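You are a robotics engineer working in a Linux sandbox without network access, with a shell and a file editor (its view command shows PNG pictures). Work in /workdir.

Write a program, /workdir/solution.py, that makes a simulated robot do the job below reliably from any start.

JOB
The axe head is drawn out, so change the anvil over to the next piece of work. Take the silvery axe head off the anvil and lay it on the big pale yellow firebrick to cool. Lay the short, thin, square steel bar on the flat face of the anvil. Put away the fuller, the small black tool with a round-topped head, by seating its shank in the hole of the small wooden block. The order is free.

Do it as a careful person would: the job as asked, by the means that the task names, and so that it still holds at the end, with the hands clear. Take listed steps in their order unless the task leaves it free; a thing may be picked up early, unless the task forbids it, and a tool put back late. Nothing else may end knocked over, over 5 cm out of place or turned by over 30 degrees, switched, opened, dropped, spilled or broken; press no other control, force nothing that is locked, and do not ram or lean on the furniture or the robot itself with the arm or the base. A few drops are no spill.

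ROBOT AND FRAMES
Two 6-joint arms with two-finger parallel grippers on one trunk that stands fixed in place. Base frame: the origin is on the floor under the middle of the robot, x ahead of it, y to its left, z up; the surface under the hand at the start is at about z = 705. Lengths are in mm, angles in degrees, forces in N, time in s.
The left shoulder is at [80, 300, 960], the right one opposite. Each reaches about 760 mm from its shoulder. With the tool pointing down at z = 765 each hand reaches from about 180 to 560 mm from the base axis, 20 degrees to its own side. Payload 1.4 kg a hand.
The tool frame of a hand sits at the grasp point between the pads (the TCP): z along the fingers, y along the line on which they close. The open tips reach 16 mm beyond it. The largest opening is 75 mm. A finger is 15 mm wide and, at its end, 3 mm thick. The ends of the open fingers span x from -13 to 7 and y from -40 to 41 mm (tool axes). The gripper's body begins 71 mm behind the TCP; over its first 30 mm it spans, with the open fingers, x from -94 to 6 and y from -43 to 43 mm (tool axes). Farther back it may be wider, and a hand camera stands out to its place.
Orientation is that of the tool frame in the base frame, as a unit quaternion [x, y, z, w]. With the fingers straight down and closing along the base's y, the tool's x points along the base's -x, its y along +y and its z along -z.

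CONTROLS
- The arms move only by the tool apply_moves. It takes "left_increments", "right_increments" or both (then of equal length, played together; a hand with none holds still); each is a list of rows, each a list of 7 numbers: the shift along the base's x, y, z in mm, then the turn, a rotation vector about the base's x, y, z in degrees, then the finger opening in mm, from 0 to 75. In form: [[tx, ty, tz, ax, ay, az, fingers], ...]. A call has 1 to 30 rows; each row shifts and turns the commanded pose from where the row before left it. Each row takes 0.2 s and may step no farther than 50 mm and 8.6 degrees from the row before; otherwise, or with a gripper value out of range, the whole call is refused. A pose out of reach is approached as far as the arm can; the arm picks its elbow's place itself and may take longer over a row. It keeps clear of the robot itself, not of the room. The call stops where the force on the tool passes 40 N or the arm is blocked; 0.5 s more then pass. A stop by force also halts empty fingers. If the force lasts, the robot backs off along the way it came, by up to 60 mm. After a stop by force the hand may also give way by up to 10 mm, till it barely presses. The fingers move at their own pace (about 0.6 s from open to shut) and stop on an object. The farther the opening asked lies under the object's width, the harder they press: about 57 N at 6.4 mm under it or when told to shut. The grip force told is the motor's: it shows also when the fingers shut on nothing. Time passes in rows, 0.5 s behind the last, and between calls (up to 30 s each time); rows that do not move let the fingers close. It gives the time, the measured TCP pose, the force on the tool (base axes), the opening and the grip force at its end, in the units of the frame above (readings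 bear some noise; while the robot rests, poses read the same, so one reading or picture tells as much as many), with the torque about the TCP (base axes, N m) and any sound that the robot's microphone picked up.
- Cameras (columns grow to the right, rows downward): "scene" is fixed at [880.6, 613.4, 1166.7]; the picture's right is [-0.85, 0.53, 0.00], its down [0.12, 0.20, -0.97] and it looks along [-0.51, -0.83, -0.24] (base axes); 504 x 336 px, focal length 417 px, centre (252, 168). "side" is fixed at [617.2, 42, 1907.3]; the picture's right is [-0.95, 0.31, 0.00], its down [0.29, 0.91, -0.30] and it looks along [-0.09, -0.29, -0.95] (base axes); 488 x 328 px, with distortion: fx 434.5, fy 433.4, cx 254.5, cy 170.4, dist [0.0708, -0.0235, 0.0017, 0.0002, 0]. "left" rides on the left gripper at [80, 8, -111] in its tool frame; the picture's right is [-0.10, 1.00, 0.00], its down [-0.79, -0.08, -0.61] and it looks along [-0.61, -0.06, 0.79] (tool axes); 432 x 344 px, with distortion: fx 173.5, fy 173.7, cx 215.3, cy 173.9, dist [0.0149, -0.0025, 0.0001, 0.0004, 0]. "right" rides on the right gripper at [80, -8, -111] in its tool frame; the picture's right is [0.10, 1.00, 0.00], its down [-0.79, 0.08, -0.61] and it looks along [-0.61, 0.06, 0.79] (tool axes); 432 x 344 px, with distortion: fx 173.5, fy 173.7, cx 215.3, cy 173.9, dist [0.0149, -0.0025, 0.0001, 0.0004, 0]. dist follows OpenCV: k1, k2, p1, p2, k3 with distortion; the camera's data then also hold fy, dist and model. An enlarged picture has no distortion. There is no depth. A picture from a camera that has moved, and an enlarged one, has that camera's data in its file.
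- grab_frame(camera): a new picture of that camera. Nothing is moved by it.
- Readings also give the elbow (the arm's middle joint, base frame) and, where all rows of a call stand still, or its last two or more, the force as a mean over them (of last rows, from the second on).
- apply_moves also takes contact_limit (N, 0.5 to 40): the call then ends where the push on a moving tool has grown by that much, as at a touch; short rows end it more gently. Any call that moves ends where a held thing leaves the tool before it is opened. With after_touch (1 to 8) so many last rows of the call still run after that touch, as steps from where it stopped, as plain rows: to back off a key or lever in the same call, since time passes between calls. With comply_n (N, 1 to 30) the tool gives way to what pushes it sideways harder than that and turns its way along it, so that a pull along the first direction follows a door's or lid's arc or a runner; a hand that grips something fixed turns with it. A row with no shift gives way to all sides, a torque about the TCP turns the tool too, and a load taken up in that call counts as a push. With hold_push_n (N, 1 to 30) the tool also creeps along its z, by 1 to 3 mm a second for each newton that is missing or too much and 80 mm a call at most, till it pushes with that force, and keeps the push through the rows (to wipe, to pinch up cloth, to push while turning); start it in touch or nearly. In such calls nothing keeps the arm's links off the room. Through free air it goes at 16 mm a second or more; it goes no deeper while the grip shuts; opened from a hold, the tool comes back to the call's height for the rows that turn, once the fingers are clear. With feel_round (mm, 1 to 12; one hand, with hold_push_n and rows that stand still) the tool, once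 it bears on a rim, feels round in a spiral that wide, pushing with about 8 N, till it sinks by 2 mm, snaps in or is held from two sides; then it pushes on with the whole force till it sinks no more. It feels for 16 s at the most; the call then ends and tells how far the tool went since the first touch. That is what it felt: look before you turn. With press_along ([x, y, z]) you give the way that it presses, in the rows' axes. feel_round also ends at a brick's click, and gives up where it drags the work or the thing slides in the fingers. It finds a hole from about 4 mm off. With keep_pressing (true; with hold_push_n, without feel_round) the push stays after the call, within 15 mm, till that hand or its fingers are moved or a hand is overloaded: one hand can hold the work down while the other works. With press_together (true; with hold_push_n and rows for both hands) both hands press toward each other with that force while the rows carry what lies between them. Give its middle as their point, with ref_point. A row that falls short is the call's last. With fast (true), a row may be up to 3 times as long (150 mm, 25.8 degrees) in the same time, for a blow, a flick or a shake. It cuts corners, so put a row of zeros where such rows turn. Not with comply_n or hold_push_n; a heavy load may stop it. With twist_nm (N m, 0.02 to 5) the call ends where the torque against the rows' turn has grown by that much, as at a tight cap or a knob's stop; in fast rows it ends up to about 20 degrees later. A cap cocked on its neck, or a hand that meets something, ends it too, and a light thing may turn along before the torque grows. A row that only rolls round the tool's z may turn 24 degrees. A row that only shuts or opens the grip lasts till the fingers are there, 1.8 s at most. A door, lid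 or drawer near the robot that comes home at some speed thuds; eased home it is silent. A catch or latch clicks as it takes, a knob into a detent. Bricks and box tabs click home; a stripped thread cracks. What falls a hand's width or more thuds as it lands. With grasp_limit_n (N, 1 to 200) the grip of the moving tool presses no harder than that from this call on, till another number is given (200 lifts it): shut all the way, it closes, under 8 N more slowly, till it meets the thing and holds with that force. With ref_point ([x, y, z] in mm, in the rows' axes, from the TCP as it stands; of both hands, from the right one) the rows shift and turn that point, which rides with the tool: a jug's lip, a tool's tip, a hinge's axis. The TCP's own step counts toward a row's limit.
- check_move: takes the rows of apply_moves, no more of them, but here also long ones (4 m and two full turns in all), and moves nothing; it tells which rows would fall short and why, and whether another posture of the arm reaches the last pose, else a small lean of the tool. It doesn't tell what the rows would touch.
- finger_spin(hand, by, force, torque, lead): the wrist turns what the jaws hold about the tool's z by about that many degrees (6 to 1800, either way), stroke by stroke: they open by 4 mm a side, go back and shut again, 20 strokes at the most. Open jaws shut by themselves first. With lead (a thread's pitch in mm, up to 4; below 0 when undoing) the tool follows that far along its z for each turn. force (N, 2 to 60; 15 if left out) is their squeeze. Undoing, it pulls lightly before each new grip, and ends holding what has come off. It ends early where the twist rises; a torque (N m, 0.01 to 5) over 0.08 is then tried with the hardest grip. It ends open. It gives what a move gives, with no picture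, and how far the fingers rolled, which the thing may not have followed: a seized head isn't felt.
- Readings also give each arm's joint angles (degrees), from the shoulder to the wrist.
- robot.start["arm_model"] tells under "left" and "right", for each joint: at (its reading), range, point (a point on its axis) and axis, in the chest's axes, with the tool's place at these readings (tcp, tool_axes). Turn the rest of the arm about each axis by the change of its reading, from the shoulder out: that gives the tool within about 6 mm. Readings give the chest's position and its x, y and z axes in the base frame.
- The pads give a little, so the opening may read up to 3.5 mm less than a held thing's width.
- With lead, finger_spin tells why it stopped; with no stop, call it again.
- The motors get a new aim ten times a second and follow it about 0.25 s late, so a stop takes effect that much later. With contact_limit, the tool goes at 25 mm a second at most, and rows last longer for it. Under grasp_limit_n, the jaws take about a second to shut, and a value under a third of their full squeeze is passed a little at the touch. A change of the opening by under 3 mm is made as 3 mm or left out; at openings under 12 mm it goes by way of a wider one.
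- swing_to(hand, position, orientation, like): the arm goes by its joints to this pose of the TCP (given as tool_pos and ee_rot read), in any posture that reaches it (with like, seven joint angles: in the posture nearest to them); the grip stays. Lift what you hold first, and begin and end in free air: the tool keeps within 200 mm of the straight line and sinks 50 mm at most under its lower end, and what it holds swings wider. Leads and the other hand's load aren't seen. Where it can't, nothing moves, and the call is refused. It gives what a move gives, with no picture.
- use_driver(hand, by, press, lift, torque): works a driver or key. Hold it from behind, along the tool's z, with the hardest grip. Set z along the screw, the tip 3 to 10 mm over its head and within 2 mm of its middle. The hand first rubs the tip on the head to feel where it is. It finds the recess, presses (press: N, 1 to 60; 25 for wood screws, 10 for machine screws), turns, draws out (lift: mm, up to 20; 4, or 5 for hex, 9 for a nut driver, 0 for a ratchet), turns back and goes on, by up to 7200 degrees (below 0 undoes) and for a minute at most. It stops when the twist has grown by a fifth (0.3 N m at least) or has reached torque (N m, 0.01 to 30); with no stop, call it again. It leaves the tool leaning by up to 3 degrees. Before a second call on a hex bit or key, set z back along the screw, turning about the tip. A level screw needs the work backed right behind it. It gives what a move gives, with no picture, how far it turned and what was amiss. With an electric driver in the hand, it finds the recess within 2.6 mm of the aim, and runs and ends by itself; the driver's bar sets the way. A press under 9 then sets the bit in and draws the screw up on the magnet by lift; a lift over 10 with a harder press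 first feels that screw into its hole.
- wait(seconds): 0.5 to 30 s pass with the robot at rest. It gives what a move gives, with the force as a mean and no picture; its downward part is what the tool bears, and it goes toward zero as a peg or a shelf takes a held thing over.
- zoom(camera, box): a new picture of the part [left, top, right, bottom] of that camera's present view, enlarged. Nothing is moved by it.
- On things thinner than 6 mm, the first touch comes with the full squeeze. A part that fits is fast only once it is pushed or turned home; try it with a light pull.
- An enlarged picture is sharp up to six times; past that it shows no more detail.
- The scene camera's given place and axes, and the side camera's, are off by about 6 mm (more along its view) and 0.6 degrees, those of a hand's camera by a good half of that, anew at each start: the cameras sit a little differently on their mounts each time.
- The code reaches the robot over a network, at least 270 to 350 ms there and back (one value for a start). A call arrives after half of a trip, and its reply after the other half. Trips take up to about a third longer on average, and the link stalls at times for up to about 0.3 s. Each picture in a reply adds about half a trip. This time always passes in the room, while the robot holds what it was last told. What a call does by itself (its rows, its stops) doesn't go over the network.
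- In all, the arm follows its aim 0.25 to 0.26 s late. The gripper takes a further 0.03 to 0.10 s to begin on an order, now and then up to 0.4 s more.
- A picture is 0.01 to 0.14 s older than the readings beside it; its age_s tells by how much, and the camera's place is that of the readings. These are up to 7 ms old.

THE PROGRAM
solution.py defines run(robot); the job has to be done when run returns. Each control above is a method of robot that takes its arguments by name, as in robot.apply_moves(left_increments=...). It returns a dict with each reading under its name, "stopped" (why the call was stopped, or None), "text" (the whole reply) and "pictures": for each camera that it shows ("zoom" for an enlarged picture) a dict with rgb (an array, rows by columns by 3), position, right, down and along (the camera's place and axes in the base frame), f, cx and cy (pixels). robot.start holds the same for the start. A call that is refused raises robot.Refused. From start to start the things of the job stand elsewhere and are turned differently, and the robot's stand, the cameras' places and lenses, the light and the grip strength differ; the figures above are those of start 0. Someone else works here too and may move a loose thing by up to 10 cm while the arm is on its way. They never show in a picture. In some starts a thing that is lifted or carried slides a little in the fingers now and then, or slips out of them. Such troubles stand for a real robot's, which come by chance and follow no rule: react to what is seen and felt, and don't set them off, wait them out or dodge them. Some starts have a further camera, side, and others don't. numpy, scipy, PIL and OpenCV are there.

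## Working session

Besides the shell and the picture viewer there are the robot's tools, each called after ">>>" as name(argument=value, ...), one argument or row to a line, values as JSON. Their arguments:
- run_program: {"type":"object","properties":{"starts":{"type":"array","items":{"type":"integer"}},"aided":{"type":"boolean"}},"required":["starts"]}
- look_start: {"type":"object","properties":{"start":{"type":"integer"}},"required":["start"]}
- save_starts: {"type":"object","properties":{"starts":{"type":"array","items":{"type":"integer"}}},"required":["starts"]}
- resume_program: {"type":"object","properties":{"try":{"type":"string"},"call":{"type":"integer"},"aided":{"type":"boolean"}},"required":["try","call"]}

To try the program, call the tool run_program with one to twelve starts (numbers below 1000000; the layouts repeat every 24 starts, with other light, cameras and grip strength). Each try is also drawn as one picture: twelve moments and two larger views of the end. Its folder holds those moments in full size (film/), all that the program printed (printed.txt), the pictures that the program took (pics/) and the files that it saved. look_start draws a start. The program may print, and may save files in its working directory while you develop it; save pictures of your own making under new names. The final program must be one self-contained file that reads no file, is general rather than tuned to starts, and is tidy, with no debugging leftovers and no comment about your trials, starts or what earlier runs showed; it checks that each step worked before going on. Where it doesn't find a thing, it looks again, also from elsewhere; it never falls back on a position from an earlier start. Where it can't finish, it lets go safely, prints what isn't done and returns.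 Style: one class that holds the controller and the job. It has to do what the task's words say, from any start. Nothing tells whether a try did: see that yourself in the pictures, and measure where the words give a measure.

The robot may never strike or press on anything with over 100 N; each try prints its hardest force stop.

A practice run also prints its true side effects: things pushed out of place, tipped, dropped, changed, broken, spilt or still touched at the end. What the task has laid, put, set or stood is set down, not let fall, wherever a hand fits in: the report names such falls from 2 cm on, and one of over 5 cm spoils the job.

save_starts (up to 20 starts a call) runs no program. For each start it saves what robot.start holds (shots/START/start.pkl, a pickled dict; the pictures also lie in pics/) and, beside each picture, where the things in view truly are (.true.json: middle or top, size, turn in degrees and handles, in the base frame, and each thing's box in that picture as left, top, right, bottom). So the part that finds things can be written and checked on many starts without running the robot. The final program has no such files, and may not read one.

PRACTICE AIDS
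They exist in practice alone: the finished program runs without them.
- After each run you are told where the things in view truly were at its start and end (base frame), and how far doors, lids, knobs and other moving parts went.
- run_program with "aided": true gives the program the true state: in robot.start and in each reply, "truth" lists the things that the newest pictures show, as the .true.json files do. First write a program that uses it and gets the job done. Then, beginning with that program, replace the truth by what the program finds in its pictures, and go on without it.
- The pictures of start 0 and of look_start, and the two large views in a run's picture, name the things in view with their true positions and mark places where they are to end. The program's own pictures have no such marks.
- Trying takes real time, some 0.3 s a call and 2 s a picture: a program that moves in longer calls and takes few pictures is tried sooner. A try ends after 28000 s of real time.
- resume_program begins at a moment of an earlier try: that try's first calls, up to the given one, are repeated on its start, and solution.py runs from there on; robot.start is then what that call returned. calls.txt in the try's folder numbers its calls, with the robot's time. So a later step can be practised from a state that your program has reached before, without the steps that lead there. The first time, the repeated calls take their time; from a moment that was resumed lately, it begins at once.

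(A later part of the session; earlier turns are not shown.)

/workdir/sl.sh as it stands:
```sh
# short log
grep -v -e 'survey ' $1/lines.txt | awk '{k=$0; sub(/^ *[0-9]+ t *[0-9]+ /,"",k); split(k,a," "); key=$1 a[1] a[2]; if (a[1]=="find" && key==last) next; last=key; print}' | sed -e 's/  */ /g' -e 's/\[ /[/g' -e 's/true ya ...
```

>>> run_program(
  starts=[26,27,28,29,30,31,32,33,34,35,36,37],
  aided=true,
)

```text
start 26: the program ran to its end; ended at 562 s after 156 calls; force stops 0; side effects: none; picture: runs/031_start26/film.png
truly, at the start (base frame, mm): axe head forging middle [712.0, -406.0, 926.0], turned -169.0 degrees; yellow firebrick middle [495.0, -212.0, 737.0], turned -135.0 degrees; short square bar middle [580.0, -523.0, 711.0], turned -45.0 degrees; anvil face top [682.0, -401.0, 920.0], turned -79.0 degrees; bottom fuller middle [537.0, 14.0, 740.0], turned -90.0 degrees; hole in the wooden block top [460.0, -460.0, 714.0], turned -135.0 degrees; cross-pein hammer middle [665.0, 326.0, 721.0], turned -135.0 degrees; lid middle [385.0, -541.0, 781.0], turned -135.0 degrees; borax tub middle [385.0, -541.0, 744.0], turned -135.0 degrees; ball-pein hammer middle [154.0, -186.0, 717.0], turned -135.0 degrees; oil tin lid middle [477.0, -668.0, 910.0], turned -135.0 degrees; quench oil tin middle [477.0, -668.0, 800.0], turned -135.0 degrees
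truly, at the end (base frame, mm): axe head forging middle [493.0, -221.0, 781.0], turned -134.0 degrees; yellow firebrick middle [495.0, -212.0, 737.0], turned -135.0 degrees; short square bar middle [678.0, -402.0, 926.0], turned -9.0 degrees; anvil face top [682.0, -401.0, 920.0], turned -79.0 degrees; bottom fuller middle [461.0, -460.0, 749.0], turned 136.0 degrees; hole in the wooden block top [460.0, -460.0, 714.0], turned -135.0 degrees; cross-pein hammer middle [665.0, 326.0, 721.0], turned -135.0 degrees; lid middle [385.0, -541.0, 781.0], turned -135.0 degrees; oil tin lid middle [477.0, -668.0, 910.0], turned -135.0 degrees; borax tub middle [385.0, -541.0, 744.0], turned -135.0 degrees; quench oil tin middle [477.0, -668.0, 800.0], turned -135.0 degrees; forge door middle [166.0, -732.0, 887.0], turned to 0.0 degrees (shut 0.0, open 100.0)
truly, parts that move: forge door turns from 0 (shut) to 100 (open) degrees: 0 at the start, 0 to 0 on the way, 0 at the end; calliper leg turns from 0 (shut) to 60 (open) degrees: 0 at the start, 0 to 0 on the way, 0 at the end
calls 156 stops 0 cpu 103

start 27: the program ran to its end; ended at 763 s after 224 calls; force stops 0; side effects: none; picture: runs/031_start27/film.png
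truly, at the start (base frame, mm): axe head forging middle [712.0, -335.0, 926.0], turned -169.0 degrees; yellow firebrick middle [495.0, -141.0, 737.0], turned -135.0 degrees; short square bar middle [580.0, -453.0, 711.0], turned -45.0 degrees; anvil face top [682.0, -331.0, 920.0], turned -79.0 degrees; bottom fuller middle [537.0, 85.0, 740.0], turned -90.0 degrees; hole in the wooden block top [460.0, -389.0, 714.0], turned -135.0 degrees; lid middle [385.0, -470.0, 781.0], turned -135.0 degrees; borax tub middle [385.0, -470.0, 744.0], turned -135.0 degrees; cross-pein hammer middle [665.0, 396.0, 721.0], turned -135.0 degrees; oil tin lid middle [477.0, -598.0, 910.0], turned -135.0 degrees; quench oil tin middle [477.0, -598.0, 800.0], turned -135.0 degrees; ball-pein hammer middle [154.0, -115.0, 717.0], turned -135.0 degrees; forge door middle [166.0, -661.0, 887.0], turned to 0.0 degrees (shut 0.0, open 100.0)
truly, at the end (base frame, mm): axe head forging middle [491.0, -152.0, 781.0], turned -134.0 degrees; yellow firebrick middle [495.0, -141.0, 737.0], turned -135.0 degrees; short square bar middle [669.0, -335.0, 926.0], turned 2.0 degrees; anvil face top [682.0, -331.0, 920.0], turned -79.0 degrees; bottom fuller middle [460.0, -390.0, 749.0], turned -135.0 degrees; hole in the wooden block top [460.0, -389.0, 714.0], turned -135.0 degrees; cross-pein hammer middle [665.0, 396.0, 721.0], turned -135.0 degrees; lid middle [385.0, -470.0, 781.0], turned -135.0 degrees; oil tin lid middle [477.0, -598.0, 910.0], turned -135.0 degrees; borax tub middle [385.0, -470.0, 744.0], turned -135.0 degrees; quench oil tin middle [477.0, -598.0, 800.0], turned -135.0 degrees; forge door middle [166.0, -661.0, 887.0], turned to 0.0 degrees (shut 0.0, open 100.0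)
truly, parts that move: forge door turns from 0 (shut) to 100 (open) degrees: 0 at the start, 0 to 0 on the way, 0 at the end
calls 224 stops 0 cpu 139

start 28: the program ran to its end; ended at 586 s after 179 calls; force stops 0; side effects: none; picture: runs/031_start28/film.png
truly, at the start (base frame, mm): axe head forging middle [712.0, -406.0, 926.0], turned -169.0 degrees; yellow firebrick middle [495.0, -212.0, 737.0], turned -135.0 degrees; short square bar middle [580.0, -523.0, 711.0], turned -45.0 degrees; anvil face top [682.0, -401.0, 920.0], turned -79.0 degrees; bottom fuller middle [537.0, 14.0, 740.0], turned -90.0 degrees; hole in the wooden block top [460.0, -460.0, 714.0], turned -135.0 degrees; cross-pein hammer middle [665.0, 326.0, 721.0], turned -135.0 degrees; lid middle [385.0, -541.0, 781.0], turned -135.0 degrees; borax tub middle [385.0, -541.0, 744.0], turned -135.0 degrees; ball-pein hammer middle [154.0, -186.0, 717.0], turned -135.0 degrees; oil tin lid middle [477.0, -668.0, 910.0], turned -135.0 degrees; quench oil tin middle [477.0, -668.0, 800.0], turned -135.0 degrees
truly, at the end (base frame, mm): axe head forging middle [487.0, -228.0, 781.0], turned -137.0 degrees; yellow firebrick middle [495.0, -212.0, 737.0], turned -135.0 degrees; short square bar middle [674.0, -403.0, 926.0], turned -9.0 degrees; anvil face top [682.0, -401.0, 920.0], turned -79.0 degrees; bottom fuller middle [461.0, -460.0, 749.0], turned -45.0 degrees; hole in the wooden block top [460.0, -460.0, 714.0], turned -135.0 degrees; cross-pein hammer middle [665.0, 326.0, 721.0], turned -135.0 degrees; lid middle [385.0, -541.0, 781.0], turned -135.0 degrees; oil tin lid middle [477.0, -668.0, 910.0], turned -135.0 degrees; borax tub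 middle [385.0, -541.0, 744.0], turned -135.0 degrees; quench oil tin middle [477.0, -668.0, 800.0], turned -135.0 degrees; forge door middle [166.0, -732.0, 887.0], turned to 0.0 degrees (shut 0.0, open 100.0)
truly, parts that move: forge door turns from 0 (shut) to 100 (open) degrees: 0 at the start, 0 to 0 on the way, 0 at the end; calliper leg turns from 0 (shut) to 60 (open) degrees: 0 at the start, 0 to 0 on the way, 0 at the end
calls 179 stops 1 cpu 111

start 29: the program ran to its end; ended at 1183 s after 331 calls; force stops 1, the hardest at 40 N; side effects: none; picture: runs/031_start29/film.png
truly, at the start (base frame, mm): axe head forging middle [748.0, -370.0, 926.0], turned -169.0 degrees; yellow firebrick middle [530.0, -177.0, 737.0], turned -135.0 degrees; short square bar middle [615.0, -488.0, 711.0], turned -45.0 degrees; anvil face top [717.0, -366.0, 920.0], turned -79.0 degrees; bottom fuller middle [573.0, 49.0, 740.0], turned -90.0 degrees; hole in the wooden block top [495.0, -424.0, 714.0], turned -135.0 degrees; lid middle [421.0, -506.0, 781.0], turned -135.0 degrees; borax tub middle [421.0, -506.0, 744.0], turned -135.0 degrees; cross-pein hammer middle [700.0, 361.0, 721.0], turned -135.0 degrees; ball-pein hammer middle [189.0, -150.0, 717.0], turned -135.0 degrees; oil tin lid middle [513.0, -633.0, 910.0], turned -135.0 degrees; quench oil tin middle [513.0, -633.0, 800.0], turned -135.0 degrees; forge door middle [202.0, -696.0, 887.0], turned to 0.0 degrees (shut 0.0, open 100.0)
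truly, at the end (base frame, mm): axe head forging middle [516.0, -194.0, 781.0], turned -135.0 degrees; yellow firebrick middle [530.0, -177.0, 737.0], turned -135.0 degrees; short square bar middle [716.0, -370.0, 926.0], turned 1.0 degrees; anvil face top [717.0, -366.0, 920.0], turned -79.0 degrees; bottom fuller middle [496.0, -425.0, 749.0], turned -134.0 degrees; hole in the wooden block top [495.0, -424.0, 714.0], turned -135.0 degrees; cross-pein hammer middle [700.0, 361.0, 721.0], turned -135.0 degrees; lid middle [421.0, -506.0, 781.0], turned -135.0 degrees; oil tin lid middle [513.0, -633.0, 910.0], turned -135.0 degrees; borax tub middle [421.0, -506.0, 744.0], turned -135.0 degrees; forge door middle [202.0, -696.0, 887.0], turned to 0.0 degrees (shut 0.0, open 100.0); quench oil tin middle [513.0, -633.0, 800.0], turned -135.0 degrees; ball-pein hammer middle [189.0, -150.0, 717.0], turned -135.0 degrees
truly, parts that move: forge door turns from 0 (shut) to 100 (open) degrees: 0 at the start, 0 to 0 on the way, 0 at the end; calliper leg turns from 0 (shut) to 60 (open) degrees: 0 at the start, 0 to 0 on the way, 0 at the end
calls 331 stops 6 cpu 177

start 30: the program ran to its end; ended at 586 s after 160 calls; force stops 0; side effects: none; picture: runs/031_start30/film.png
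truly, at the start (base frame, mm): axe head forging middle [712.0, -335.0, 926.0], turned -169.0 degrees; yellow firebrick middle [495.0, -141.0, 737.0], turned -135.0 degrees; short square bar middle [580.0, -453.0, 711.0], turned -45.0 degrees; anvil face top [682.0, -331.0, 920.0], turned -79.0 degrees; bottom fuller middle [537.0, 85.0, 740.0], turned -90.0 degrees; hole in the wooden block top [460.0, -389.0, 714.0], turned -135.0 degrees; lid middle [385.0, -470.0, 781.0], turned -135.0 degrees; borax tub middle [385.0, -470.0, 744.0], turned -135.0 degrees; cross-pein hammer middle [665.0, 396.0, 721.0], turned -135.0 degrees; oil tin lid middle [477.0, -598.0, 910.0], turned -135.0 degrees; quench oil tin middle [477.0, -598.0, 800.0], turned -135.0 degrees; ball-pein hammer middle [154.0, -115.0, 717.0], turned -135.0 degrees; forge door middle [166.0, -661.0, 887.0], turned to 0.0 degrees (shut 0.0, open 100.0)
truly, at the end (base frame, mm): axe head forging middle [494.0, -151.0, 781.0], turned -137.0 degrees; yellow firebrick middle [495.0, -141.0, 737.0], turned -135.0 degrees; short square bar middle [675.0, -334.0, 926.0], turned 1.0 degrees; anvil face top [682.0, -331.0, 920.0], turned -79.0 degrees; bottom fuller middle [461.0, -389.0, 749.0], turned -136.0 degrees; hole in the wooden block top [460.0, -389.0, 714.0], turned -135.0 degrees; cross-pein hammer middle [665.0, 396.0, 721.0], turned -135.0 degrees; lid middle [385.0, -470.0, 781.0], turned -135.0 degrees; oil tin lid middle [477.0, -598.0, 910.0], turned -135.0 degrees; borax tub middle [385.0, -470.0, 744.0], turned -135.0 degrees; quench oil tin middle [477.0, -598.0, 800.0], turned -135.0 degrees; forge door middle [166.0, -661.0, 887.0], turned to 0.0 degrees (shut 0.0, open 100.0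)
truly, parts that move: forge door turns from 0 (shut) to 100 (open) degrees: 0 at the start, 0 to 0 on the way, 0 at the end; calliper leg turns from 0 (shut) to 60 (open) degrees: 0 at the start, 0 to 0 on the way, 0 at the end
calls 160 stops 0 cpu 110

start 31: the program ran to its end; ended at 675 s after 193 calls; force stops 0; side effects: none; picture: runs/031_start31/film.png
truly, at the start (base frame, mm): axe head forging middle [712.0, -406.0, 926.0], turned -169.0 degrees; yellow firebrick middle [495.0, -212.0, 737.0], turned -135.0 degrees; short square bar middle [580.0, -523.0, 711.0], turned -45.0 degrees; anvil face top [682.0, -401.0, 920.0], turned -79.0 degrees; bottom fuller middle [537.0, 14.0, 740.0], turned -90.0 degrees; hole in the wooden block top [460.0, -460.0, 714.0], turned -135.0 degrees; cross-pein hammer middle [665.0, 326.0, 721.0], turned -135.0 degrees; lid middle [385.0, -541.0, 781.0], turned -135.0 degrees; borax tub middle [385.0, -541.0, 744.0], turned -135.0 degrees; ball-pein hammer middle [154.0, -186.0, 717.0], turned -135.0 degrees; oil tin lid middle [477.0, -668.0, 910.0], turned -135.0 degrees; quench oil tin middle [477.0, -668.0, 800.0], turned -135.0 degrees
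truly, at the end (base frame, mm): axe head forging middle [483.0, -227.0, 781.0], turned -135.0 degrees; yellow firebrick middle [495.0, -212.0, 737.0], turned -135.0 degrees; short square bar middle [663.0, -408.0, 926.0], turned -10.0 degrees; anvil face top [682.0, -401.0, 920.0], turned -79.0 degrees; bottom fuller middle [460.0, -459.0, 749.0], turned -45.0 degrees; hole in the wooden block top [460.0, -460.0, 714.0], turned -135.0 degrees; cross-pein hammer middle [665.0, 326.0, 721.0], turned -135.0 degrees; lid middle [385.0, -541.0, 781.0], turned -135.0 degrees; oil tin lid middle [477.0, -668.0, 910.0], turned -135.0 degrees; borax tub middle [385.0, -541.0, 744.0], turned -135.0 degrees; quench oil tin middle [477.0, -668.0, 800.0], turned -135.0 degrees; forge door middle [166.0, -732.0, 887.0], turned to 0.0 degrees (shut 0.0, open 100.0)
truly, parts that move: forge door turns from 0 (shut) to 100 (open) degrees: 0 at the start, 0 to 0 on the way, 0 at the end; calliper leg turns from 0 (shut) to 60 (open) degrees: 0 at the start, 0 to 0 on the way, 0 at the end
calls 193 stops 0 cpu 122

start 32: the program ran to its end; ended at 519 s after 144 calls; force stops 0; side effects: none; picture: runs/031_start32/film.png
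truly, at the start (base frame, mm): axe head forging middle [712.0, -335.0, 926.0], turned -169.0 degrees; yellow firebrick middle [495.0, -141.0, 737.0], turned -135.0 degrees; short square bar middle [580.0, -453.0, 711.0], turned -45.0 degrees; anvil face top [682.0, -331.0, 920.0], turned -79.0 degrees; bottom fuller middle [537.0, 85.0, 740.0], turned -90.0 degrees; hole in the wooden block top [460.0, -389.0, 714.0], turned -135.0 degrees; lid middle [385.0, -470.0, 781.0], turned -135.0 degrees; borax tub middle [385.0, -470.0, 744.0], turned -135.0 degrees; cross-pein hammer middle [665.0, 396.0, 721.0], turned -135.0 degrees; oil tin lid middle [477.0, -598.0, 910.0], turned -135.0 degrees; quench oil tin middle [477.0, -598.0, 800.0], turned -135.0 degrees; ball-pein hammer middle [154.0, -115.0, 717.0], turned -135.0 degrees; forge door middle [166.0, -661.0, 887.0], turned to 0.0 degrees (shut 0.0, open 100.0)
truly, at the end (base frame, mm): axe head forging middle [489.0, -152.0, 781.0], turned -135.0 degrees; yellow firebrick middle [495.0, -141.0, 737.0], turned -135.0 degrees; short square bar middle [676.0, -332.0, 926.0], turned 1.0 degrees; anvil face top [682.0, -331.0, 920.0], turned -79.0 degrees; bottom fuller middle [459.0, -388.0, 749.0], turned -135.0 degrees; hole in the wooden block top [460.0, -389.0, 714.0], turned -135.0 degrees; cross-pein hammer middle [665.0, 396.0, 721.0], turned -135.0 degrees; lid middle [385.0, -470.0, 781.0], turned -135.0 degrees; oil tin lid middle [477.0, -598.0, 910.0], turned -135.0 degrees; borax tub middle [385.0, -470.0, 744.0], turned -135.0 degrees; quench oil tin middle [477.0, -598.0, 800.0], turned -135.0 degrees; forge door middle [166.0, -661.0, 887.0], turned to 0.0 degrees (shut 0.0, open 100.0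)
truly, parts that move: forge door turns from 0 (shut) to 100 (open) degrees: 0 at the start, 0 to 0 on the way, 0 at the end
calls 144 stops 0 cpu 100

start 33: the program ran to its end; ended at 614 s after 172 calls; force stops 0; side effects: none; picture: runs/031_start33/film.png
truly, at the start (base frame, mm): axe head forging middle [712.0, -335.0, 926.0], turned -169.0 degrees; yellow firebrick middle [495.0, -141.0, 737.0], turned -135.0 degrees; short square bar middle [580.0, -453.0, 711.0], turned -45.0 degrees; anvil face top [682.0, -331.0, 920.0], turned -79.0 degrees; bottom fuller middle [537.0, 85.0, 740.0], turned -90.0 degrees; hole in the wooden block top [460.0, -389.0, 714.0], turned -135.0 degrees; lid middle [385.0, -470.0, 781.0], turned -135.0 degrees; borax tub middle [385.0, -470.0, 744.0], turned -135.0 degrees; cross-pein hammer middle [665.0, 396.0, 721.0], turned -135.0 degrees; oil tin lid middle [477.0, -598.0, 910.0], turned -135.0 degrees; quench oil tin middle [477.0, -598.0, 800.0], turned -135.0 degrees; ball-pein hammer middle [154.0, -115.0, 717.0], turned -135.0 degrees; forge door middle [166.0, -661.0, 887.0], turned to 0.0 degrees (shut 0.0, open 100.0)
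truly, at the end (base frame, mm): axe head forging middle [501.0, -142.0, 781.0], turned -136.0 degrees; yellow firebrick middle [495.0, -141.0, 737.0], turned -135.0 degrees; short square bar middle [679.0, -333.0, 926.0], turned -8.0 degrees; anvil face top [682.0, -331.0, 920.0], turned -79.0 degrees; bottom fuller middle [460.0, -389.0, 749.0], turned -135.0 degrees; cross-pein hammer middle [665.0, 396.0, 721.0], turned -135.0 degrees; lid middle [385.0, -470.0, 781.0], turned -135.0 degrees; oil tin lid middle [477.0, -598.0, 910.0], turned -135.0 degrees; borax tub middle [385.0, -470.0, 744.0], turned -135.0 degrees; quench oil tin middle [477.0, -598.0, 800.0], turned -135.0 degrees; forge door middle [166.0, -661.0, 887.0], turned to 0.0 degrees (shut 0.0, open 100.0)
truly, parts that move: forge door turns from 0 (shut) to 100 (open) degrees: 0 at the start, 0 to 0 on the way, 0 at the end; calliper leg turns from 0 (shut) to 60 (open) degrees: 0 at the start, 0 to 0 on the way, 0 at the end
calls 172 stops 1 cpu 110

start 34: the program ran to its end; ended at 531 s after 146 calls; force stops 0; side effects: none; picture: runs/031_start34/film.png
truly, at the start (base frame, mm): axe head forging middle [712.0, -335.0, 926.0], turned -169.0 degrees; yellow firebrick middle [495.0, -141.0, 737.0], turned -135.0 degrees; short square bar middle [580.0, -453.0, 711.0], turned -45.0 degrees; anvil face top [682.0, -331.0, 920.0], turned -79.0 degrees; bottom fuller middle [537.0, 85.0, 740.0], turned -90.0 degrees; hole in the wooden block top [460.0, -389.0, 714.0], turned -135.0 degrees; lid middle [385.0, -470.0, 781.0], turned -135.0 degrees; borax tub middle [385.0, -470.0, 744.0], turned -135.0 degrees; cross-pein hammer middle [665.0, 396.0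, 721.0], turned -135.0 degrees; oil tin lid middle [477.0, -598.0, 910.0], turned -135.0 degrees; quench oil tin middle [477.0, -598.0, 800.0], turned -135.0 degrees; ball-pein hammer middle [154.0, -115.0, 717.0], turned -135.0 degrees; forge door middle [166.0, -661.0, 887.0], turned to 0.0 degrees (shut 0.0, open 100.0)
truly, at the end (base frame, mm): axe head forging middle [483.0, -158.0, 781.0], turned -135.0 degrees; yellow firebrick middle [495.0, -141.0, 737.0], turned -135.0 degrees; short square bar middle [685.0, -335.0, 926.0], turned -3.0 degrees; anvil face top [682.0, -331.0, 920.0], turned -79.0 degrees; bottom fuller middle [461.0, -389.0, 749.0], turned -135.0 degrees; hole in the wooden block top [460.0, -389.0, 714.0], turned -135.0 degrees; cross-pein hammer middle [665.0, 396.0, 721.0], turned -135.0 degrees; lid middle [385.0, -470.0, 781.0], turned -135.0 degrees; oil tin lid middle [477.0, -598.0, 910.0], turned -135.0 degrees; borax tub middle [385.0, -470.0, 744.0], turned -135.0 degrees; quench oil tin middle [477.0, -598.0, 800.0], turned -135.0 degrees; forge door middle [166.0, -661.0, 887.0], turned to 0.0 degrees (shut 0.0, open 100.0)
truly, parts that move: forge door turns from 0 (shut) to 100 (open) degrees: 0 at the start, 0 to 0 on the way, 0 at the end; calliper leg turns from 0 (shut) to 60 (open) degrees: 0 at the start, 0 to 0 on the way, 0 at the end
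calls 146 stops 0 cpu 100

start 35: the program ran to its end; ended at 730 s after 212 calls; force stops 0; side effects: none; picture: runs/031_start35/film.png
truly, at the start (base frame, mm): axe head forging middle [712.0, -406.0, 926.0], turned -169.0 degrees; yellow firebrick middle [495.0, -212.0, 737.0], turned -135.0 degrees; short square bar middle [580.0, -523.0, 711.0], turned -45.0 degrees; anvil face top [682.0, -401.0, 920.0], turned -79.0 degrees; bottom fuller middle [537.0, 14.0, 740.0], turned -90.0 degrees; hole in the wooden block top [460.0, -460.0, 714.0], turned -135.0 degrees; forge door middle [166.0, -732.0, 887.0], turned to 0.0 degrees (shut 0.0, open 100.0); lid middle [385.0, -541.0, 781.0], turned -135.0 degrees; cross-pein hammer middle [665.0, 326.0, 721.0], turned -135.0 degrees; borax tub middle [385.0, -541.0, 744.0], turned -135.0 degrees; beeswax tin middle [-99.0, -495.0, 716.0], turned -135.0 degrees; ball-pein hammer middle [154.0, -186.0, 717.0], turned -135.0 degrees; oil tin lid middle [477.0, -668.0, 910.0], turned -135.0 degrees; quench oil tin middle [477.0, -668.0, 800.0], turned -135.0 degrees; forge gas knob middle [30.0, -862.0, 780.0], turned to 0.0 degrees (shut 0.0, open 90.0); wax brush middle [-172.0, -557.0, 711.0], turned -50.0 degrees
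truly, at the end (base frame, mm): axe head forging middle [483.0, -228.0, 781.0], turned -136.0 degrees; yellow firebrick middle [495.0, -212.0, 737.0], turned -135.0 degrees; short square bar middle [669.0, -407.0, 926.0], turned -8.0 degrees; anvil face top [682.0, -401.0, 920.0], turned -79.0 degrees; bottom fuller middle [460.0, -458.0, 749.0], turned -135.0 degrees; hole in the wooden block top [460.0, -460.0, 714.0], turned -135.0 degrees; cross-pein hammer middle [665.0, 326.0, 721.0], turned -135.0 degrees; lid middle [385.0, -541.0, 781.0], turned -135.0 degrees; oil tin lid middle [477.0, -668.0, 910.0], turned -135.0 degrees; borax tub middle [385.0, -541.0, 744.0], turned -135.0 degrees; quench oil tin middle [477.0, -668.0, 800.0], turned -135.0 degrees; forge door middle [166.0, -732.0, 887.0], turned to 0.0 degrees (shut 0.0, open 100.0); ball-pein hammer middle [154.0, -186.0, 717.0], turned -135.0 degrees
truly, parts that move: forge door turns from 0 (shut) to 100 (open) degrees: 0 at the start, 0 to 0 on the way, 0 at the end; forge gas knob turns from 0 (shut) to 90 (open) degrees: 0 at the start, 0 to 0 on the way, 0 at the end; calliper leg turns from 0 (shut) to 60 (open) degrees: 0 at the start, 0 to 0 on the way, 0 at the end
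calls 212 stops 0 cpu 135

start 36: the program ran to its end; ended at 690 s after 196 calls; force stops 0; side effects: none; picture: runs/031_start36/film.png
truly, at the start (base frame, mm): axe head forging middle [712.0, -406.0, 926.0], turned -169.0 degrees; yellow firebrick middle [495.0, -212.0, 737.0], turned -135.0 degrees; short square bar middle [580.0, -523.0, 711.0], turned -45.0 degrees; anvil face top [682.0, -401.0, 920.0], turned -79.0 degrees; bottom fuller middle [537.0, 14.0, 740.0], turned -90.0 degrees; hole in the wooden block top [460.0, -460.0, 714.0], turned -135.0 degrees; forge door middle [166.0, -732.0, 887.0], turned to 0.0 degrees (shut 0.0, open 100.0); lid middle [385.0, -541.0, 781.0], turned -135.0 degrees; cross-pein hammer middle [665.0, 326.0, 721.0], turned -135.0 degrees; borax tub middle [385.0, -541.0, 744.0], turned -135.0 degrees; beeswax tin middle [-99.0, -495.0, 716.0], turned -135.0 degrees; ball-pein hammer middle [154.0, -186.0, 717.0], turned -135.0 degrees; oil tin lid middle [477.0, -668.0, 910.0], turned -135.0 degrees; quench oil tin middle [477.0, -668.0, 800.0], turned -135.0 degrees; wax brush middle [-172.0, -557.0, 711.0], turned -50.0 degrees
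truly, at the end (base frame, mm): axe head forging middle [481.0, -231.0, 781.0], turned -135.0 degrees; yellow firebrick middle [495.0, -212.0, 737.0], turned -135.0 degrees; short square bar middle [664.0, -408.0, 926.0], turned -9.0 degrees; anvil face top [682.0, -401.0, 920.0], turned -79.0 degrees; bottom fuller middle [461.0, -460.0, 749.0], turned -135.0 degrees; hole in the wooden block top [460.0, -460.0, 714.0], turned -135.0 degrees; cross-pein hammer middle [665.0, 326.0, 721.0], turned -135.0 degrees; lid middle [385.0, -541.0, 781.0], turned -135.0 degrees; oil tin lid middle [477.0, -668.0, 910.0], turned -135.0 degrees; borax tub middle [385.0, -541.0, 744.0], turned -135.0 degrees; quench oil tin middle [477.0, -668.0, 800.0], turned -135.0 degrees; forge door middle [166.0, -732.0, 887.0], turned to 0.0 degrees (shut 0.0, open 100.0)
truly, parts that move: forge door turns from 0 (shut) to 100 (open) degrees: 0 at the start, 0 to 0 on the way, 0 at the end
calls 196 stops 1 cpu 120

start 37: the program ran to its end; ended at 513 s after 144 calls; force stops 0; side effects: none; picture: runs/031_start37/film.png
truly, at the start (base frame, mm): axe head forging middle [712.0, -335.0, 926.0], turned -169.0 degrees; yellow firebrick middle [495.0, -141.0, 737.0], turned -135.0 degrees; short square bar middle [580.0, -453.0, 711.0], turned -45.0 degrees; anvil face top [682.0, -331.0, 920.0], turned -79.0 degrees; bottom fuller middle [537.0, 85.0, 740.0], turned -90.0 degrees; hole in the wooden block top [460.0, -389.0, 714.0], turned -135.0 degrees; lid middle [385.0, -470.0, 781.0], turned -135.0 degrees; borax tub middle [385.0, -470.0, 744.0], turned -135.0 degrees; cross-pein hammer middle [665.0, 396.0, 721.0], turned -135.0 degrees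; oil tin lid middle [477.0, -598.0, 910.0], turned -135.0 degrees; quench oil tin middle [477.0, -598.0, 800.0], turned -135.0 degrees; ball-pein hammer middle [154.0, -115.0, 717.0], turned -135.0 degrees; forge door middle [166.0, -661.0, 887.0], turned to 0.0 degrees (shut 0.0, open 100.0)
truly, at the end (base frame, mm): axe head forging middle [495.0, -141.0, 781.0], turned -139.0 degrees; yellow firebrick middle [495.0, -141.0, 737.0], turned -135.0 degrees; short square bar middle [669.0, -337.0, 926.0], turned -9.0 degrees; anvil face top [682.0, -331.0, 920.0], turned -79.0 degrees; bottom fuller middle [459.0, -390.0, 749.0], turned -135.0 degrees; hole in the wooden block top [460.0, -389.0, 714.0], turned -135.0 degrees; cross-pein hammer middle [665.0, 396.0, 721.0], turned -135.0 degrees; lid middle [385.0, -470.0, 781.0], turned -135.0 degrees; oil tin lid middle [477.0, -598.0, 910.0], turned -135.0 degrees; borax tub middle [385.0, -470.0, 744.0], turned -135.0 degrees; quench oil tin middle [477.0, -598.0, 800.0], turned -135.0 degrees; forge door middle [166.0, -661.0, 887.0], turned to 0.0 degrees (shut 0.0, open 100.0)
truly, parts that move: forge door turns from 0 (shut) to 100 (open) degrees: 0 at the start, 0 to 0 on the way, 0 at the end
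calls 144 stops 0 cpu 99
```

```bash
cd /workdir && ls && ls runs | tail -30 && wc -l src/*.py && cat mkfinal.py
```

```text
__pycache__
b.txt
b1.py
b1_after.txt
b1_before.txt
c1.py
c2.py
cand.pkl
cand0.pkl
cand1.pkl
d1.py
d2.py
d3.py
d4.py
d5.py
data.py
dev.py
e1.py
e2.py
e3.py
ed.py
errmodel.py
exp1.py
exp2.py
exp3.py
exp4.py
exp5.py
f1.py
final_v1.py
g1.py
g2.py
g3.py
geo.py
h1.py
h10.py
h11.py
h12.py
h2.py
h3.py
h4.py
h5.py
h6.py
h7.py
h8.py
h9.py
harness.py
held.pkl
k1.py
k2.py
k3.py
k4.py
kin.py
ld.py
lib0.py
lv.py
m1.py
m2.py
m3.py
m4.py
m5.py
m6.py
mk.sh
mkfinal.py
mont.py
o0.txt
o1.txt
o_bar.txt
o_ful.txt
p1.py
p10.py
p11.py
p2.py
p3.py
p4.py
p5.py
p6.py
p7.py
p8.py
p9.py
pics
probe.py
pv.py
q1.py
q2.py
r1.py
runs
sfm.py
shots
sl.sh
solution.py
src
src_bak_0940
src_bak_1110
start0
t1.py
t2.py
t_cal.py
tab.txt
v1.py
v2.py
v3.py
028_start43
028_start44
028_start45
028_start46
028_start47
028_start48
028_start49
028_start50
028_start51
029_start41
029_start42
029_start43
029_start44
029_start45
029_start46
029_start47
029_start49
030_start42
031_start26
031_start27
031_start28
031_start29
031_start30
031_start31
031_start32
031_start33
031_start34
031_start35
031_start36
031_start37
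  192 src/a_kin.py
  194 src/b_cal.py
   82 src/c_fit.py
  102 src/d_things.py
  154 src/e_find.py
  106 src/f_plan.py
  667 src/g_job.py
 1497 total
import glob,re,py_compile
s=''.join(open(p).read() for p in sorted(glob.glob('src/[a-g]_*.py')))
L=[l for l in s.split('\n') if not re.search(r'self\.report\(|self\.say\(|# DEV|^SHAPES = KINDS|^\s+cost=costs\.min\(\),$',l)]
s='\n'.join(L).rstrip()+'\n\n\ndef run(robot):\n    AnvilChange(robot).run()\n'
s=re.sub(r'\n{4,}','\n\n\n',s)
open('solution.py','w').write(s); py_compile.compile('solution.py',doraise=True); print(len(s.split('\n')),'lines; longest',max(map(len,s.split('\n'))))
```

```bash
cd /workdir && sh sl.sh runs/031_start29 200 | grep -v -e 'miss False' -e ' goal ' -e lag -e arrive | head -150
```

```text
 18 t 64 find axe [755.9 -371.2 920.8] y 12 t 0 s 0.74 err [7.9 -1.2 -5.2] T -169 t 0
 18 t 64 plan right axe [768.8 -368.2 936.4] y -161 t 110 s 6.82 ch [0. 0. 0.] [-0. 0. -0.]
 21 t 81 rec axe [751.1 -368.6 924.1] y 13 t 0 s 0.77 err [3.1 1.4 -1.9] T -169 t 0
 25 t 94 rec axe [751.1 -372.4 928.3] y 12 t 0 s 0.19 err [3.1 -2.4 2.3] T -169 t 0
 25 t 94 grasp axe [750.2 -368.3 925.2] y 12 t 0 s 0.00 gaps [75.0, 75.0]
 29 t 103 held axe [742.3 -366.3 931.9] y 11 t 6 s 0.00 err [1.3 0.7 -1.1] T -169 t 3 ch [1.6 0.5 -1.7] [2. 3.7 -0.9]
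 31 t 107 held axe [740.2 -367.2 992.7] y 11 t 5 s 0.00 err [1.2 -0.2 -0.3] T -169 t 4 ch [0. 0.7 -0.5] [-0.2 -1.7 -0.8]
 40 t 154 laid axe [518.3 -192.2 779.2] y 45 t 5 s 0.00 gaps [30.6, 75.0]
 48 t 177 find brick [528. -176.8 734.2] y 45 t 0 s 1.12 err [-2. 0.2 -2.8] T -135 t 0
 52 t 185 find axe [512.9 -194.9 778.9] y 45 t 5 s 0.60 err [-3.1 -0.9 -2.1] T -135 t 4
 56 t 206 find bar [609.6 -488.5 709.3] y 134 t 0 s 0.83 err [-5.4 -0.5 -1.7] T -45 t 0
 56 t 206 plan right bar [609.6 -488.5 722. ] y 134 t 150 s 10.59 ch [0. 0. -0.] [0. -0. 0.]
 60 t 224 rec bar [607.4 -484.3 698.3] y 134 t 0 s 0.50 err [-7.6 3.7 -12.7] T -45 t 0
 64 t 238 rec bar [609.9 -483.1 702.4] y 132 t 0 s 0.28 err [-5.1 4.9 -8.6] T -45 t 0
 71 t 255 find bar [615.9 -490. 701.4] y 134 t 0 s 0.89 err [0.9 -2. -9.6] T -45 t 0
 71 t 255 plan right bar [615.9 -490. 722. ] y 134 t 150 s 15.15 ch [0. -0. -0.] [-0. -0. -0.]
 75 t 276 rec bar [613.2 -492.5 709. ] y 134 t 0 s 0.62 err [-1.8 -4.5 -2. ] T -45 t 0
 79 t 290 rec bar [613.8 -492. 709.1] y 134 t 0 s 0.47 err [-1.2 -4. -1.9] T -45 t 0
 81 t 297 grasp bar [617. -494.2 709.6] y 134 t 1 s 0.00 gaps [23.9, 75.0]
 85 t 304 held bar [616.7 -490.3 734.9] y 134 t 2 s 0.00 err [-0.3 -2.3 -1.1] T -45 t 1 ch [1.3 1.1 1.7] [-1.5 0.1 1.5]
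 89 t 324 held bar [394.4 78.5 811.1] y -150 t 1 s 0.00 err [3.4 2.5 0.1] T 31 t 2 ch [0.2 -0.5 0.3] [-0.4 0.6 -0.3]
 94 t 346 laid bar [395.4 79.4 710.2] y -150 t 1 s 0.00 gaps [11.3, 75.0]
101 t 362 find bar [392.1 79.8 707.8] y -150 t 1 s 0.71 err [0.1 2.8 -3.2] T 31 t 0
101 t 362 plan right bar [391.9 79.6 723.6] y -150 t 134 s 5.31 ch [0. 0. 0.] [0. 0. -0.]
104 t 379 rec bar [392.2 77.7 702.1] y -149 t 1 s 0.53 err [0.2 0.7 -8.9] T 31 t 0
108 t 393 rec bar [392.9 78.1 707.8] y -150 t 1 s 0.23 err [0.9 1.1 -3.2] T 31 t 0
115 t 413 find bar [392.5 80.5 705.2] y -150 t 1 s 0.61 err [0.5 3.5 -5.8] T 31 t 0
115 t 413 plan right bar [392.3 80.3 723.6] y -150 t 134 s 8.31 ch [-0. 0. 0.] [0. 0. -0.]
118 t 430 rec bar [393. 78.2 707.1] y -149 t 1 s 0.56 err [1. 1.2 -3.9] T 31 t 0
 STOP 120 'stopped in row 14 (right hand): the force on the tool passed its limit at 40 N (the readin'
122 t 442 rec bar [393.4 79.2 712.5] y -150 t 1 s 0.35 err [1.4 2.2 1.5] T 31 t 0
124 t 450 grasp bar [395.4 82.8 709.3] y -149 t 2 s 0.00 gaps [24.2, 75.0]
 miss True [0.2 -1.2 0.4 -0.1 -0. -0. ]
 STOP 127 'stopped in row 15 (right hand): the held thing left the tool; the commanded pose is now th'
137 t 485 find bar [392.7 80.3 708.7] y 28 t 0 s 0.63 err [-0.3 3.3 -2.3] T 29 t 0
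137 t 485 plan right bar [392.7 80.3 722. ] y -152 t 170 s 9.55 ch [0. -0. -0.] [0. 0. -0.]
140 t 501 rec bar [395.7 80.3 710.1] y 28 t 0 s 0.63 err [2.7 3.3 -0.9] T 29 t 0
143 t 512 rec bar [394.9 80.8 709.7] y 28 t 0 s 0.51 err [1.9 3.8 -1.3] T 29 t 0
145 t 520 grasp bar [399.4 85.2 713.1] y 28 t 1 s 0.00 gaps [23.7, 75.0]
149 t 527 held bar [392.9 81.3 737.7] y 28 t 1 s 0.00 err [2.9 3.3 -0.3] T 29 t 0 ch [-0.2 1.1 0.3] [-0.2 -0.1 0.3]
 miss True [0.9 0.4 3.4 0.2 -0.4 0.2]
 STOP 150 'stopped in row 6 (right hand): the held thing left the tool; the commanded pose is now the'
160 t 555 find bar [386.6 79.5 709.5] y 30 t 1 s 0.69 err [-0.4 2.5 -1.5] T 31 t 0
160 t 555 plan right bar [386.5 79.4 722.8] y -150 t 169 s 9.48 ch [-0. -0. -0.] [-0. 0. 0.]
163 t 570 rec bar [389.5 80.4 710.9] y 30 t 1 s 0.62 err [2.5 3.4 -0.1] T 31 t 0
166 t 581 rec bar [393.1 77.9 713.9] y 30 t 1 s 0.07 err [-7.9 81.9 2.9] T 31 t 0
168 t 589 grasp bar [392.3 84.2 712.6] y 30 t 1 s 0.00 gaps [23.9, 75.0]
176 t 606 find bar [401.3 -2.1 708.6] y 30 t 0 s 0.47 err [0.3 1.9 -2.4] T 31 t 0
176 t 606 plan right bar [401.3 -2.1 722. ] y -150 t 135 s 5.59 ch [-0. -0. 0.] [-0. -0. 0.]
180 t 628 rec bar [400.5 -4.1 709.2] y 30 t 0 s 0.56 err [-0.5 -0.1 -1.8] T 31 t 0
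184 t 644 rec bar [401.8 -3.5 713.9] y 30 t 0 s 0.39 err [0.8 0.5 2.9] T 31 t 0
186 t 651 grasp bar [402. -0.7 708.4] y 30 t 1 s 0.00 gaps [23.7, 75.0]
 miss True [-0.4 0.3 -1. -0.1 0.1 -0. ]
 STOP 189 'stopped in row 18 (right hand): the held thing left the tool; the commanded pose is now th'
199 t 688 find bar [401.3 -0.7 708.1] y 30 t 0 s 0.61 err [-0.7 1.3 -2.9] T 31 t 0
199 t 688 plan right bar [401.3 -0.7 722. ] y -150 t 135 s 8.59 ch [0. -0. -0.] [-0. -0. -0.]
202 t 706 rec bar [399.7 -2.9 709. ] y 30 t 0 s 0.57 err [-2.3 -0.9 -2. ] T 31 t 0
206 t 721 rec bar [400.8 -2.1 713.6] y 31 t 0 s 0.37 err [-1.2 -0.1 2.6] T 31 t 0
208 t 729 grasp bar [402.5 0.2 708.2] y 31 t 1 s 0.00 gaps [23.9, 75.0]
212 t 738 held bar [403.9 2.3 739.6] y 30 t 4 s 0.00 err [1.9 1.3 -2.4] T 31 t 0 ch [-1. 1.1 4.7] [-0.4 5.3 0.8]
 miss True [1.8 0.6 -0.4 -0.2 -0. 0. ]
 STOP 213 'stopped in row 9 (right hand): the held thing left the tool; the commanded pose is now the'
223 t 770 find bar [401.8 0.4 708.4] y 30 t 0 s 0.61 err [-0.2 1.4 -2.6] T 31 t 0
223 t 770 plan right bar [401.8 0.3 722. ] y -150 t 135 s 8.58 ch [-0. -0. 0.] [-0. 0. -0.]
226 t 788 rec bar [403.4 1.2 709.7] y 31 t 0 s 0.64 err [1.4 2.2 -1.3] T 31 t 0
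230 t 804 rec bar [404.3 1.4 713.2] y 31 t 0 s 0.44 err [2.3 2.4 2.2] T 31 t 0
232 t 811 grasp bar [406. 2.7 708.5] y 30 t 1 s 0.00 gaps [24.2, 75.0]
236 t 820 held bar [406.2 4. 742.4] y 30 t 2 s 0.00 err [4.2 3. -0.6] T 31 t 0 ch [0.7 0.8 4.2] [-0.1 2.5 0.6]
240 t 836 held bar [714.4 -366.3 1021.2] y 0 t 10 s 0.00 err [3.4 -2.3 -2.8] T 1 t 11 ch [-0. 0.1 -0.2] [0.1 -0.4 0.1]
245 t 859 laid bar [717.7 -370.8 927.9] y 0 t 8 s 0.00 gaps [11.5, 75.0]
252 t 876 find bar [719.1 -371.4 921.8] y 1 t 0 s 0.69 err [3.1 -1.4 -4.2] T 1 t 0
256 t 888 find fuller [571.7 48.6 739.2] y 180 t 0 s 0.91 err [-1.3 -0.4 -0.8] T -90 t 0
256 t 888 plan right fuller [594.5 48.4 721.9] y 180 t 140 s 7.66 ch [0. 0. 0.] [0. -0. -0.]
260 t 909 rec fuller [575.5 48.7 740.3] y 180 t 0 s 0.87 err [2.5 -0.3 0.3] T -90 t 0
264 t 924 rec fuller [575.9 48.9 740.5] y 180 t 0 s 0.73 err [2.9 -0.1 0.5] T -90 t 0
264 t 924 grasp fuller [575.6 48.1 741.8] y 180 t 0 s 0.00 gaps [75.0, 75.0]
 miss True [0.7 -0.1 6.1 0.1 0. 0.1]
 STOP 267 'stopped in row 10 (right hand): the held thing left the tool; the commanded pose is now th'
278 t 961 find fuller [570.1 46.3 739. ] y 1 t 0 s 0.86 err [-0.9 -0.7 -1. ] T -88 t 0
278 t 961 plan right fuller [594.1 46.8 728.8] y -179 t 130 s 10.22 ch [-0. -0. 0.] [-0. 0. -0.]
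281 t 992 rec fuller [573.8 46.4 739.9] y 1 t 0 s 0.83 err [2.8 -0.6 -0.1] T -88 t 0
284 t1004 rec fuller [574.1 47.3 739.9] y 1 t 0 s 0.77 err [3.1 0.3 -0.1] T -88 t 0
284 t1004 grasp fuller [573.7 47. 740.6] y 1 t 0 s 0.00 gaps [75.0, 75.0]
288 t1013 held fuller [572.1 46.1 763.7] y 1 t 1 s 0.00 err [3.1 -0.9 0.7] T -88 t 1 ch [0.6 1. -0.2] [0.2 -0.5 -0.3]
292 t1033 rec block [494.1 -426.7 725.1] y -135 t 0 s 0.70
293 t1033 held fuller [493.5 -422.6 840.5] y -44 t 3 s 0.00 err [0.5 -1.6 -0.5] T -135 t 4 ch [6.3 0.8 5.9] [-0.5 -2.2 -0.6]
296 t1042 held fuller [489.7 -424.7 795.3] y -45 t 1 s 0.00 err [-0.3 -1.7 0.3] T -135 t 2 ch [0.6 -1.1 -0.5] [-0. -1.1 0.7]
296 t1042 rec block [494.5 -427.2 725.8] y -135 t 0 s 0.82
 end [-4.5 1. 12.1]
302 t1067 held fuller [491. -425.9 788.9] y -45 t 1 s 0.00 err [-0. -1.9 0.9] T -135 t 1 ch [-1.1 0.7 -0.2] [0.2 0.4 -0. ]
302 t1067 rec block [494.9 -427.3 726.3] y -135 t 0 s 0.76
 end [-4.6 0.2 5.3]
 depth [-1.8 -0.3 -14.2]
 seated [1.3 0.4 -33.3]
307 t1094 laid fuller [496.4 -427.4 749.7] y -45 t 0 s 0.00 gaps [39.3, 75.0]
314 t1113 find fuller [492.3 -425. 749.4] y -45 t 0 s 0.56 err [-3.7 -0. 0.4] T -134 t 0
318 t1130 find brick [528.1 -177.3 734.2] y 45 t 0 s 1.06 err [-1.9 -0.3 -2.8] T -135 t 0
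322 t1138 find axe [513. -195.2 779.3] y 45 t 5 s 0.58 err [-3. -1.2 -1.7] T -135 t 4
326 t1158 find bar [718.4 -371.9 922.2] y 1 t 0 s 0.73 err [2.4 -1.9 -3.8] T 1 t 0
330 t1170 find fuller [496.4 -426.1 742.7] y -45 t 0 s 0.65 err [0.4 -1.1 -6.3] T -134 t 0
errors [array([2.3, 1.6, 3. , -1.4, -0.6, 5.4]), array([0., 0., 0., 0., 0., 0.])]
```

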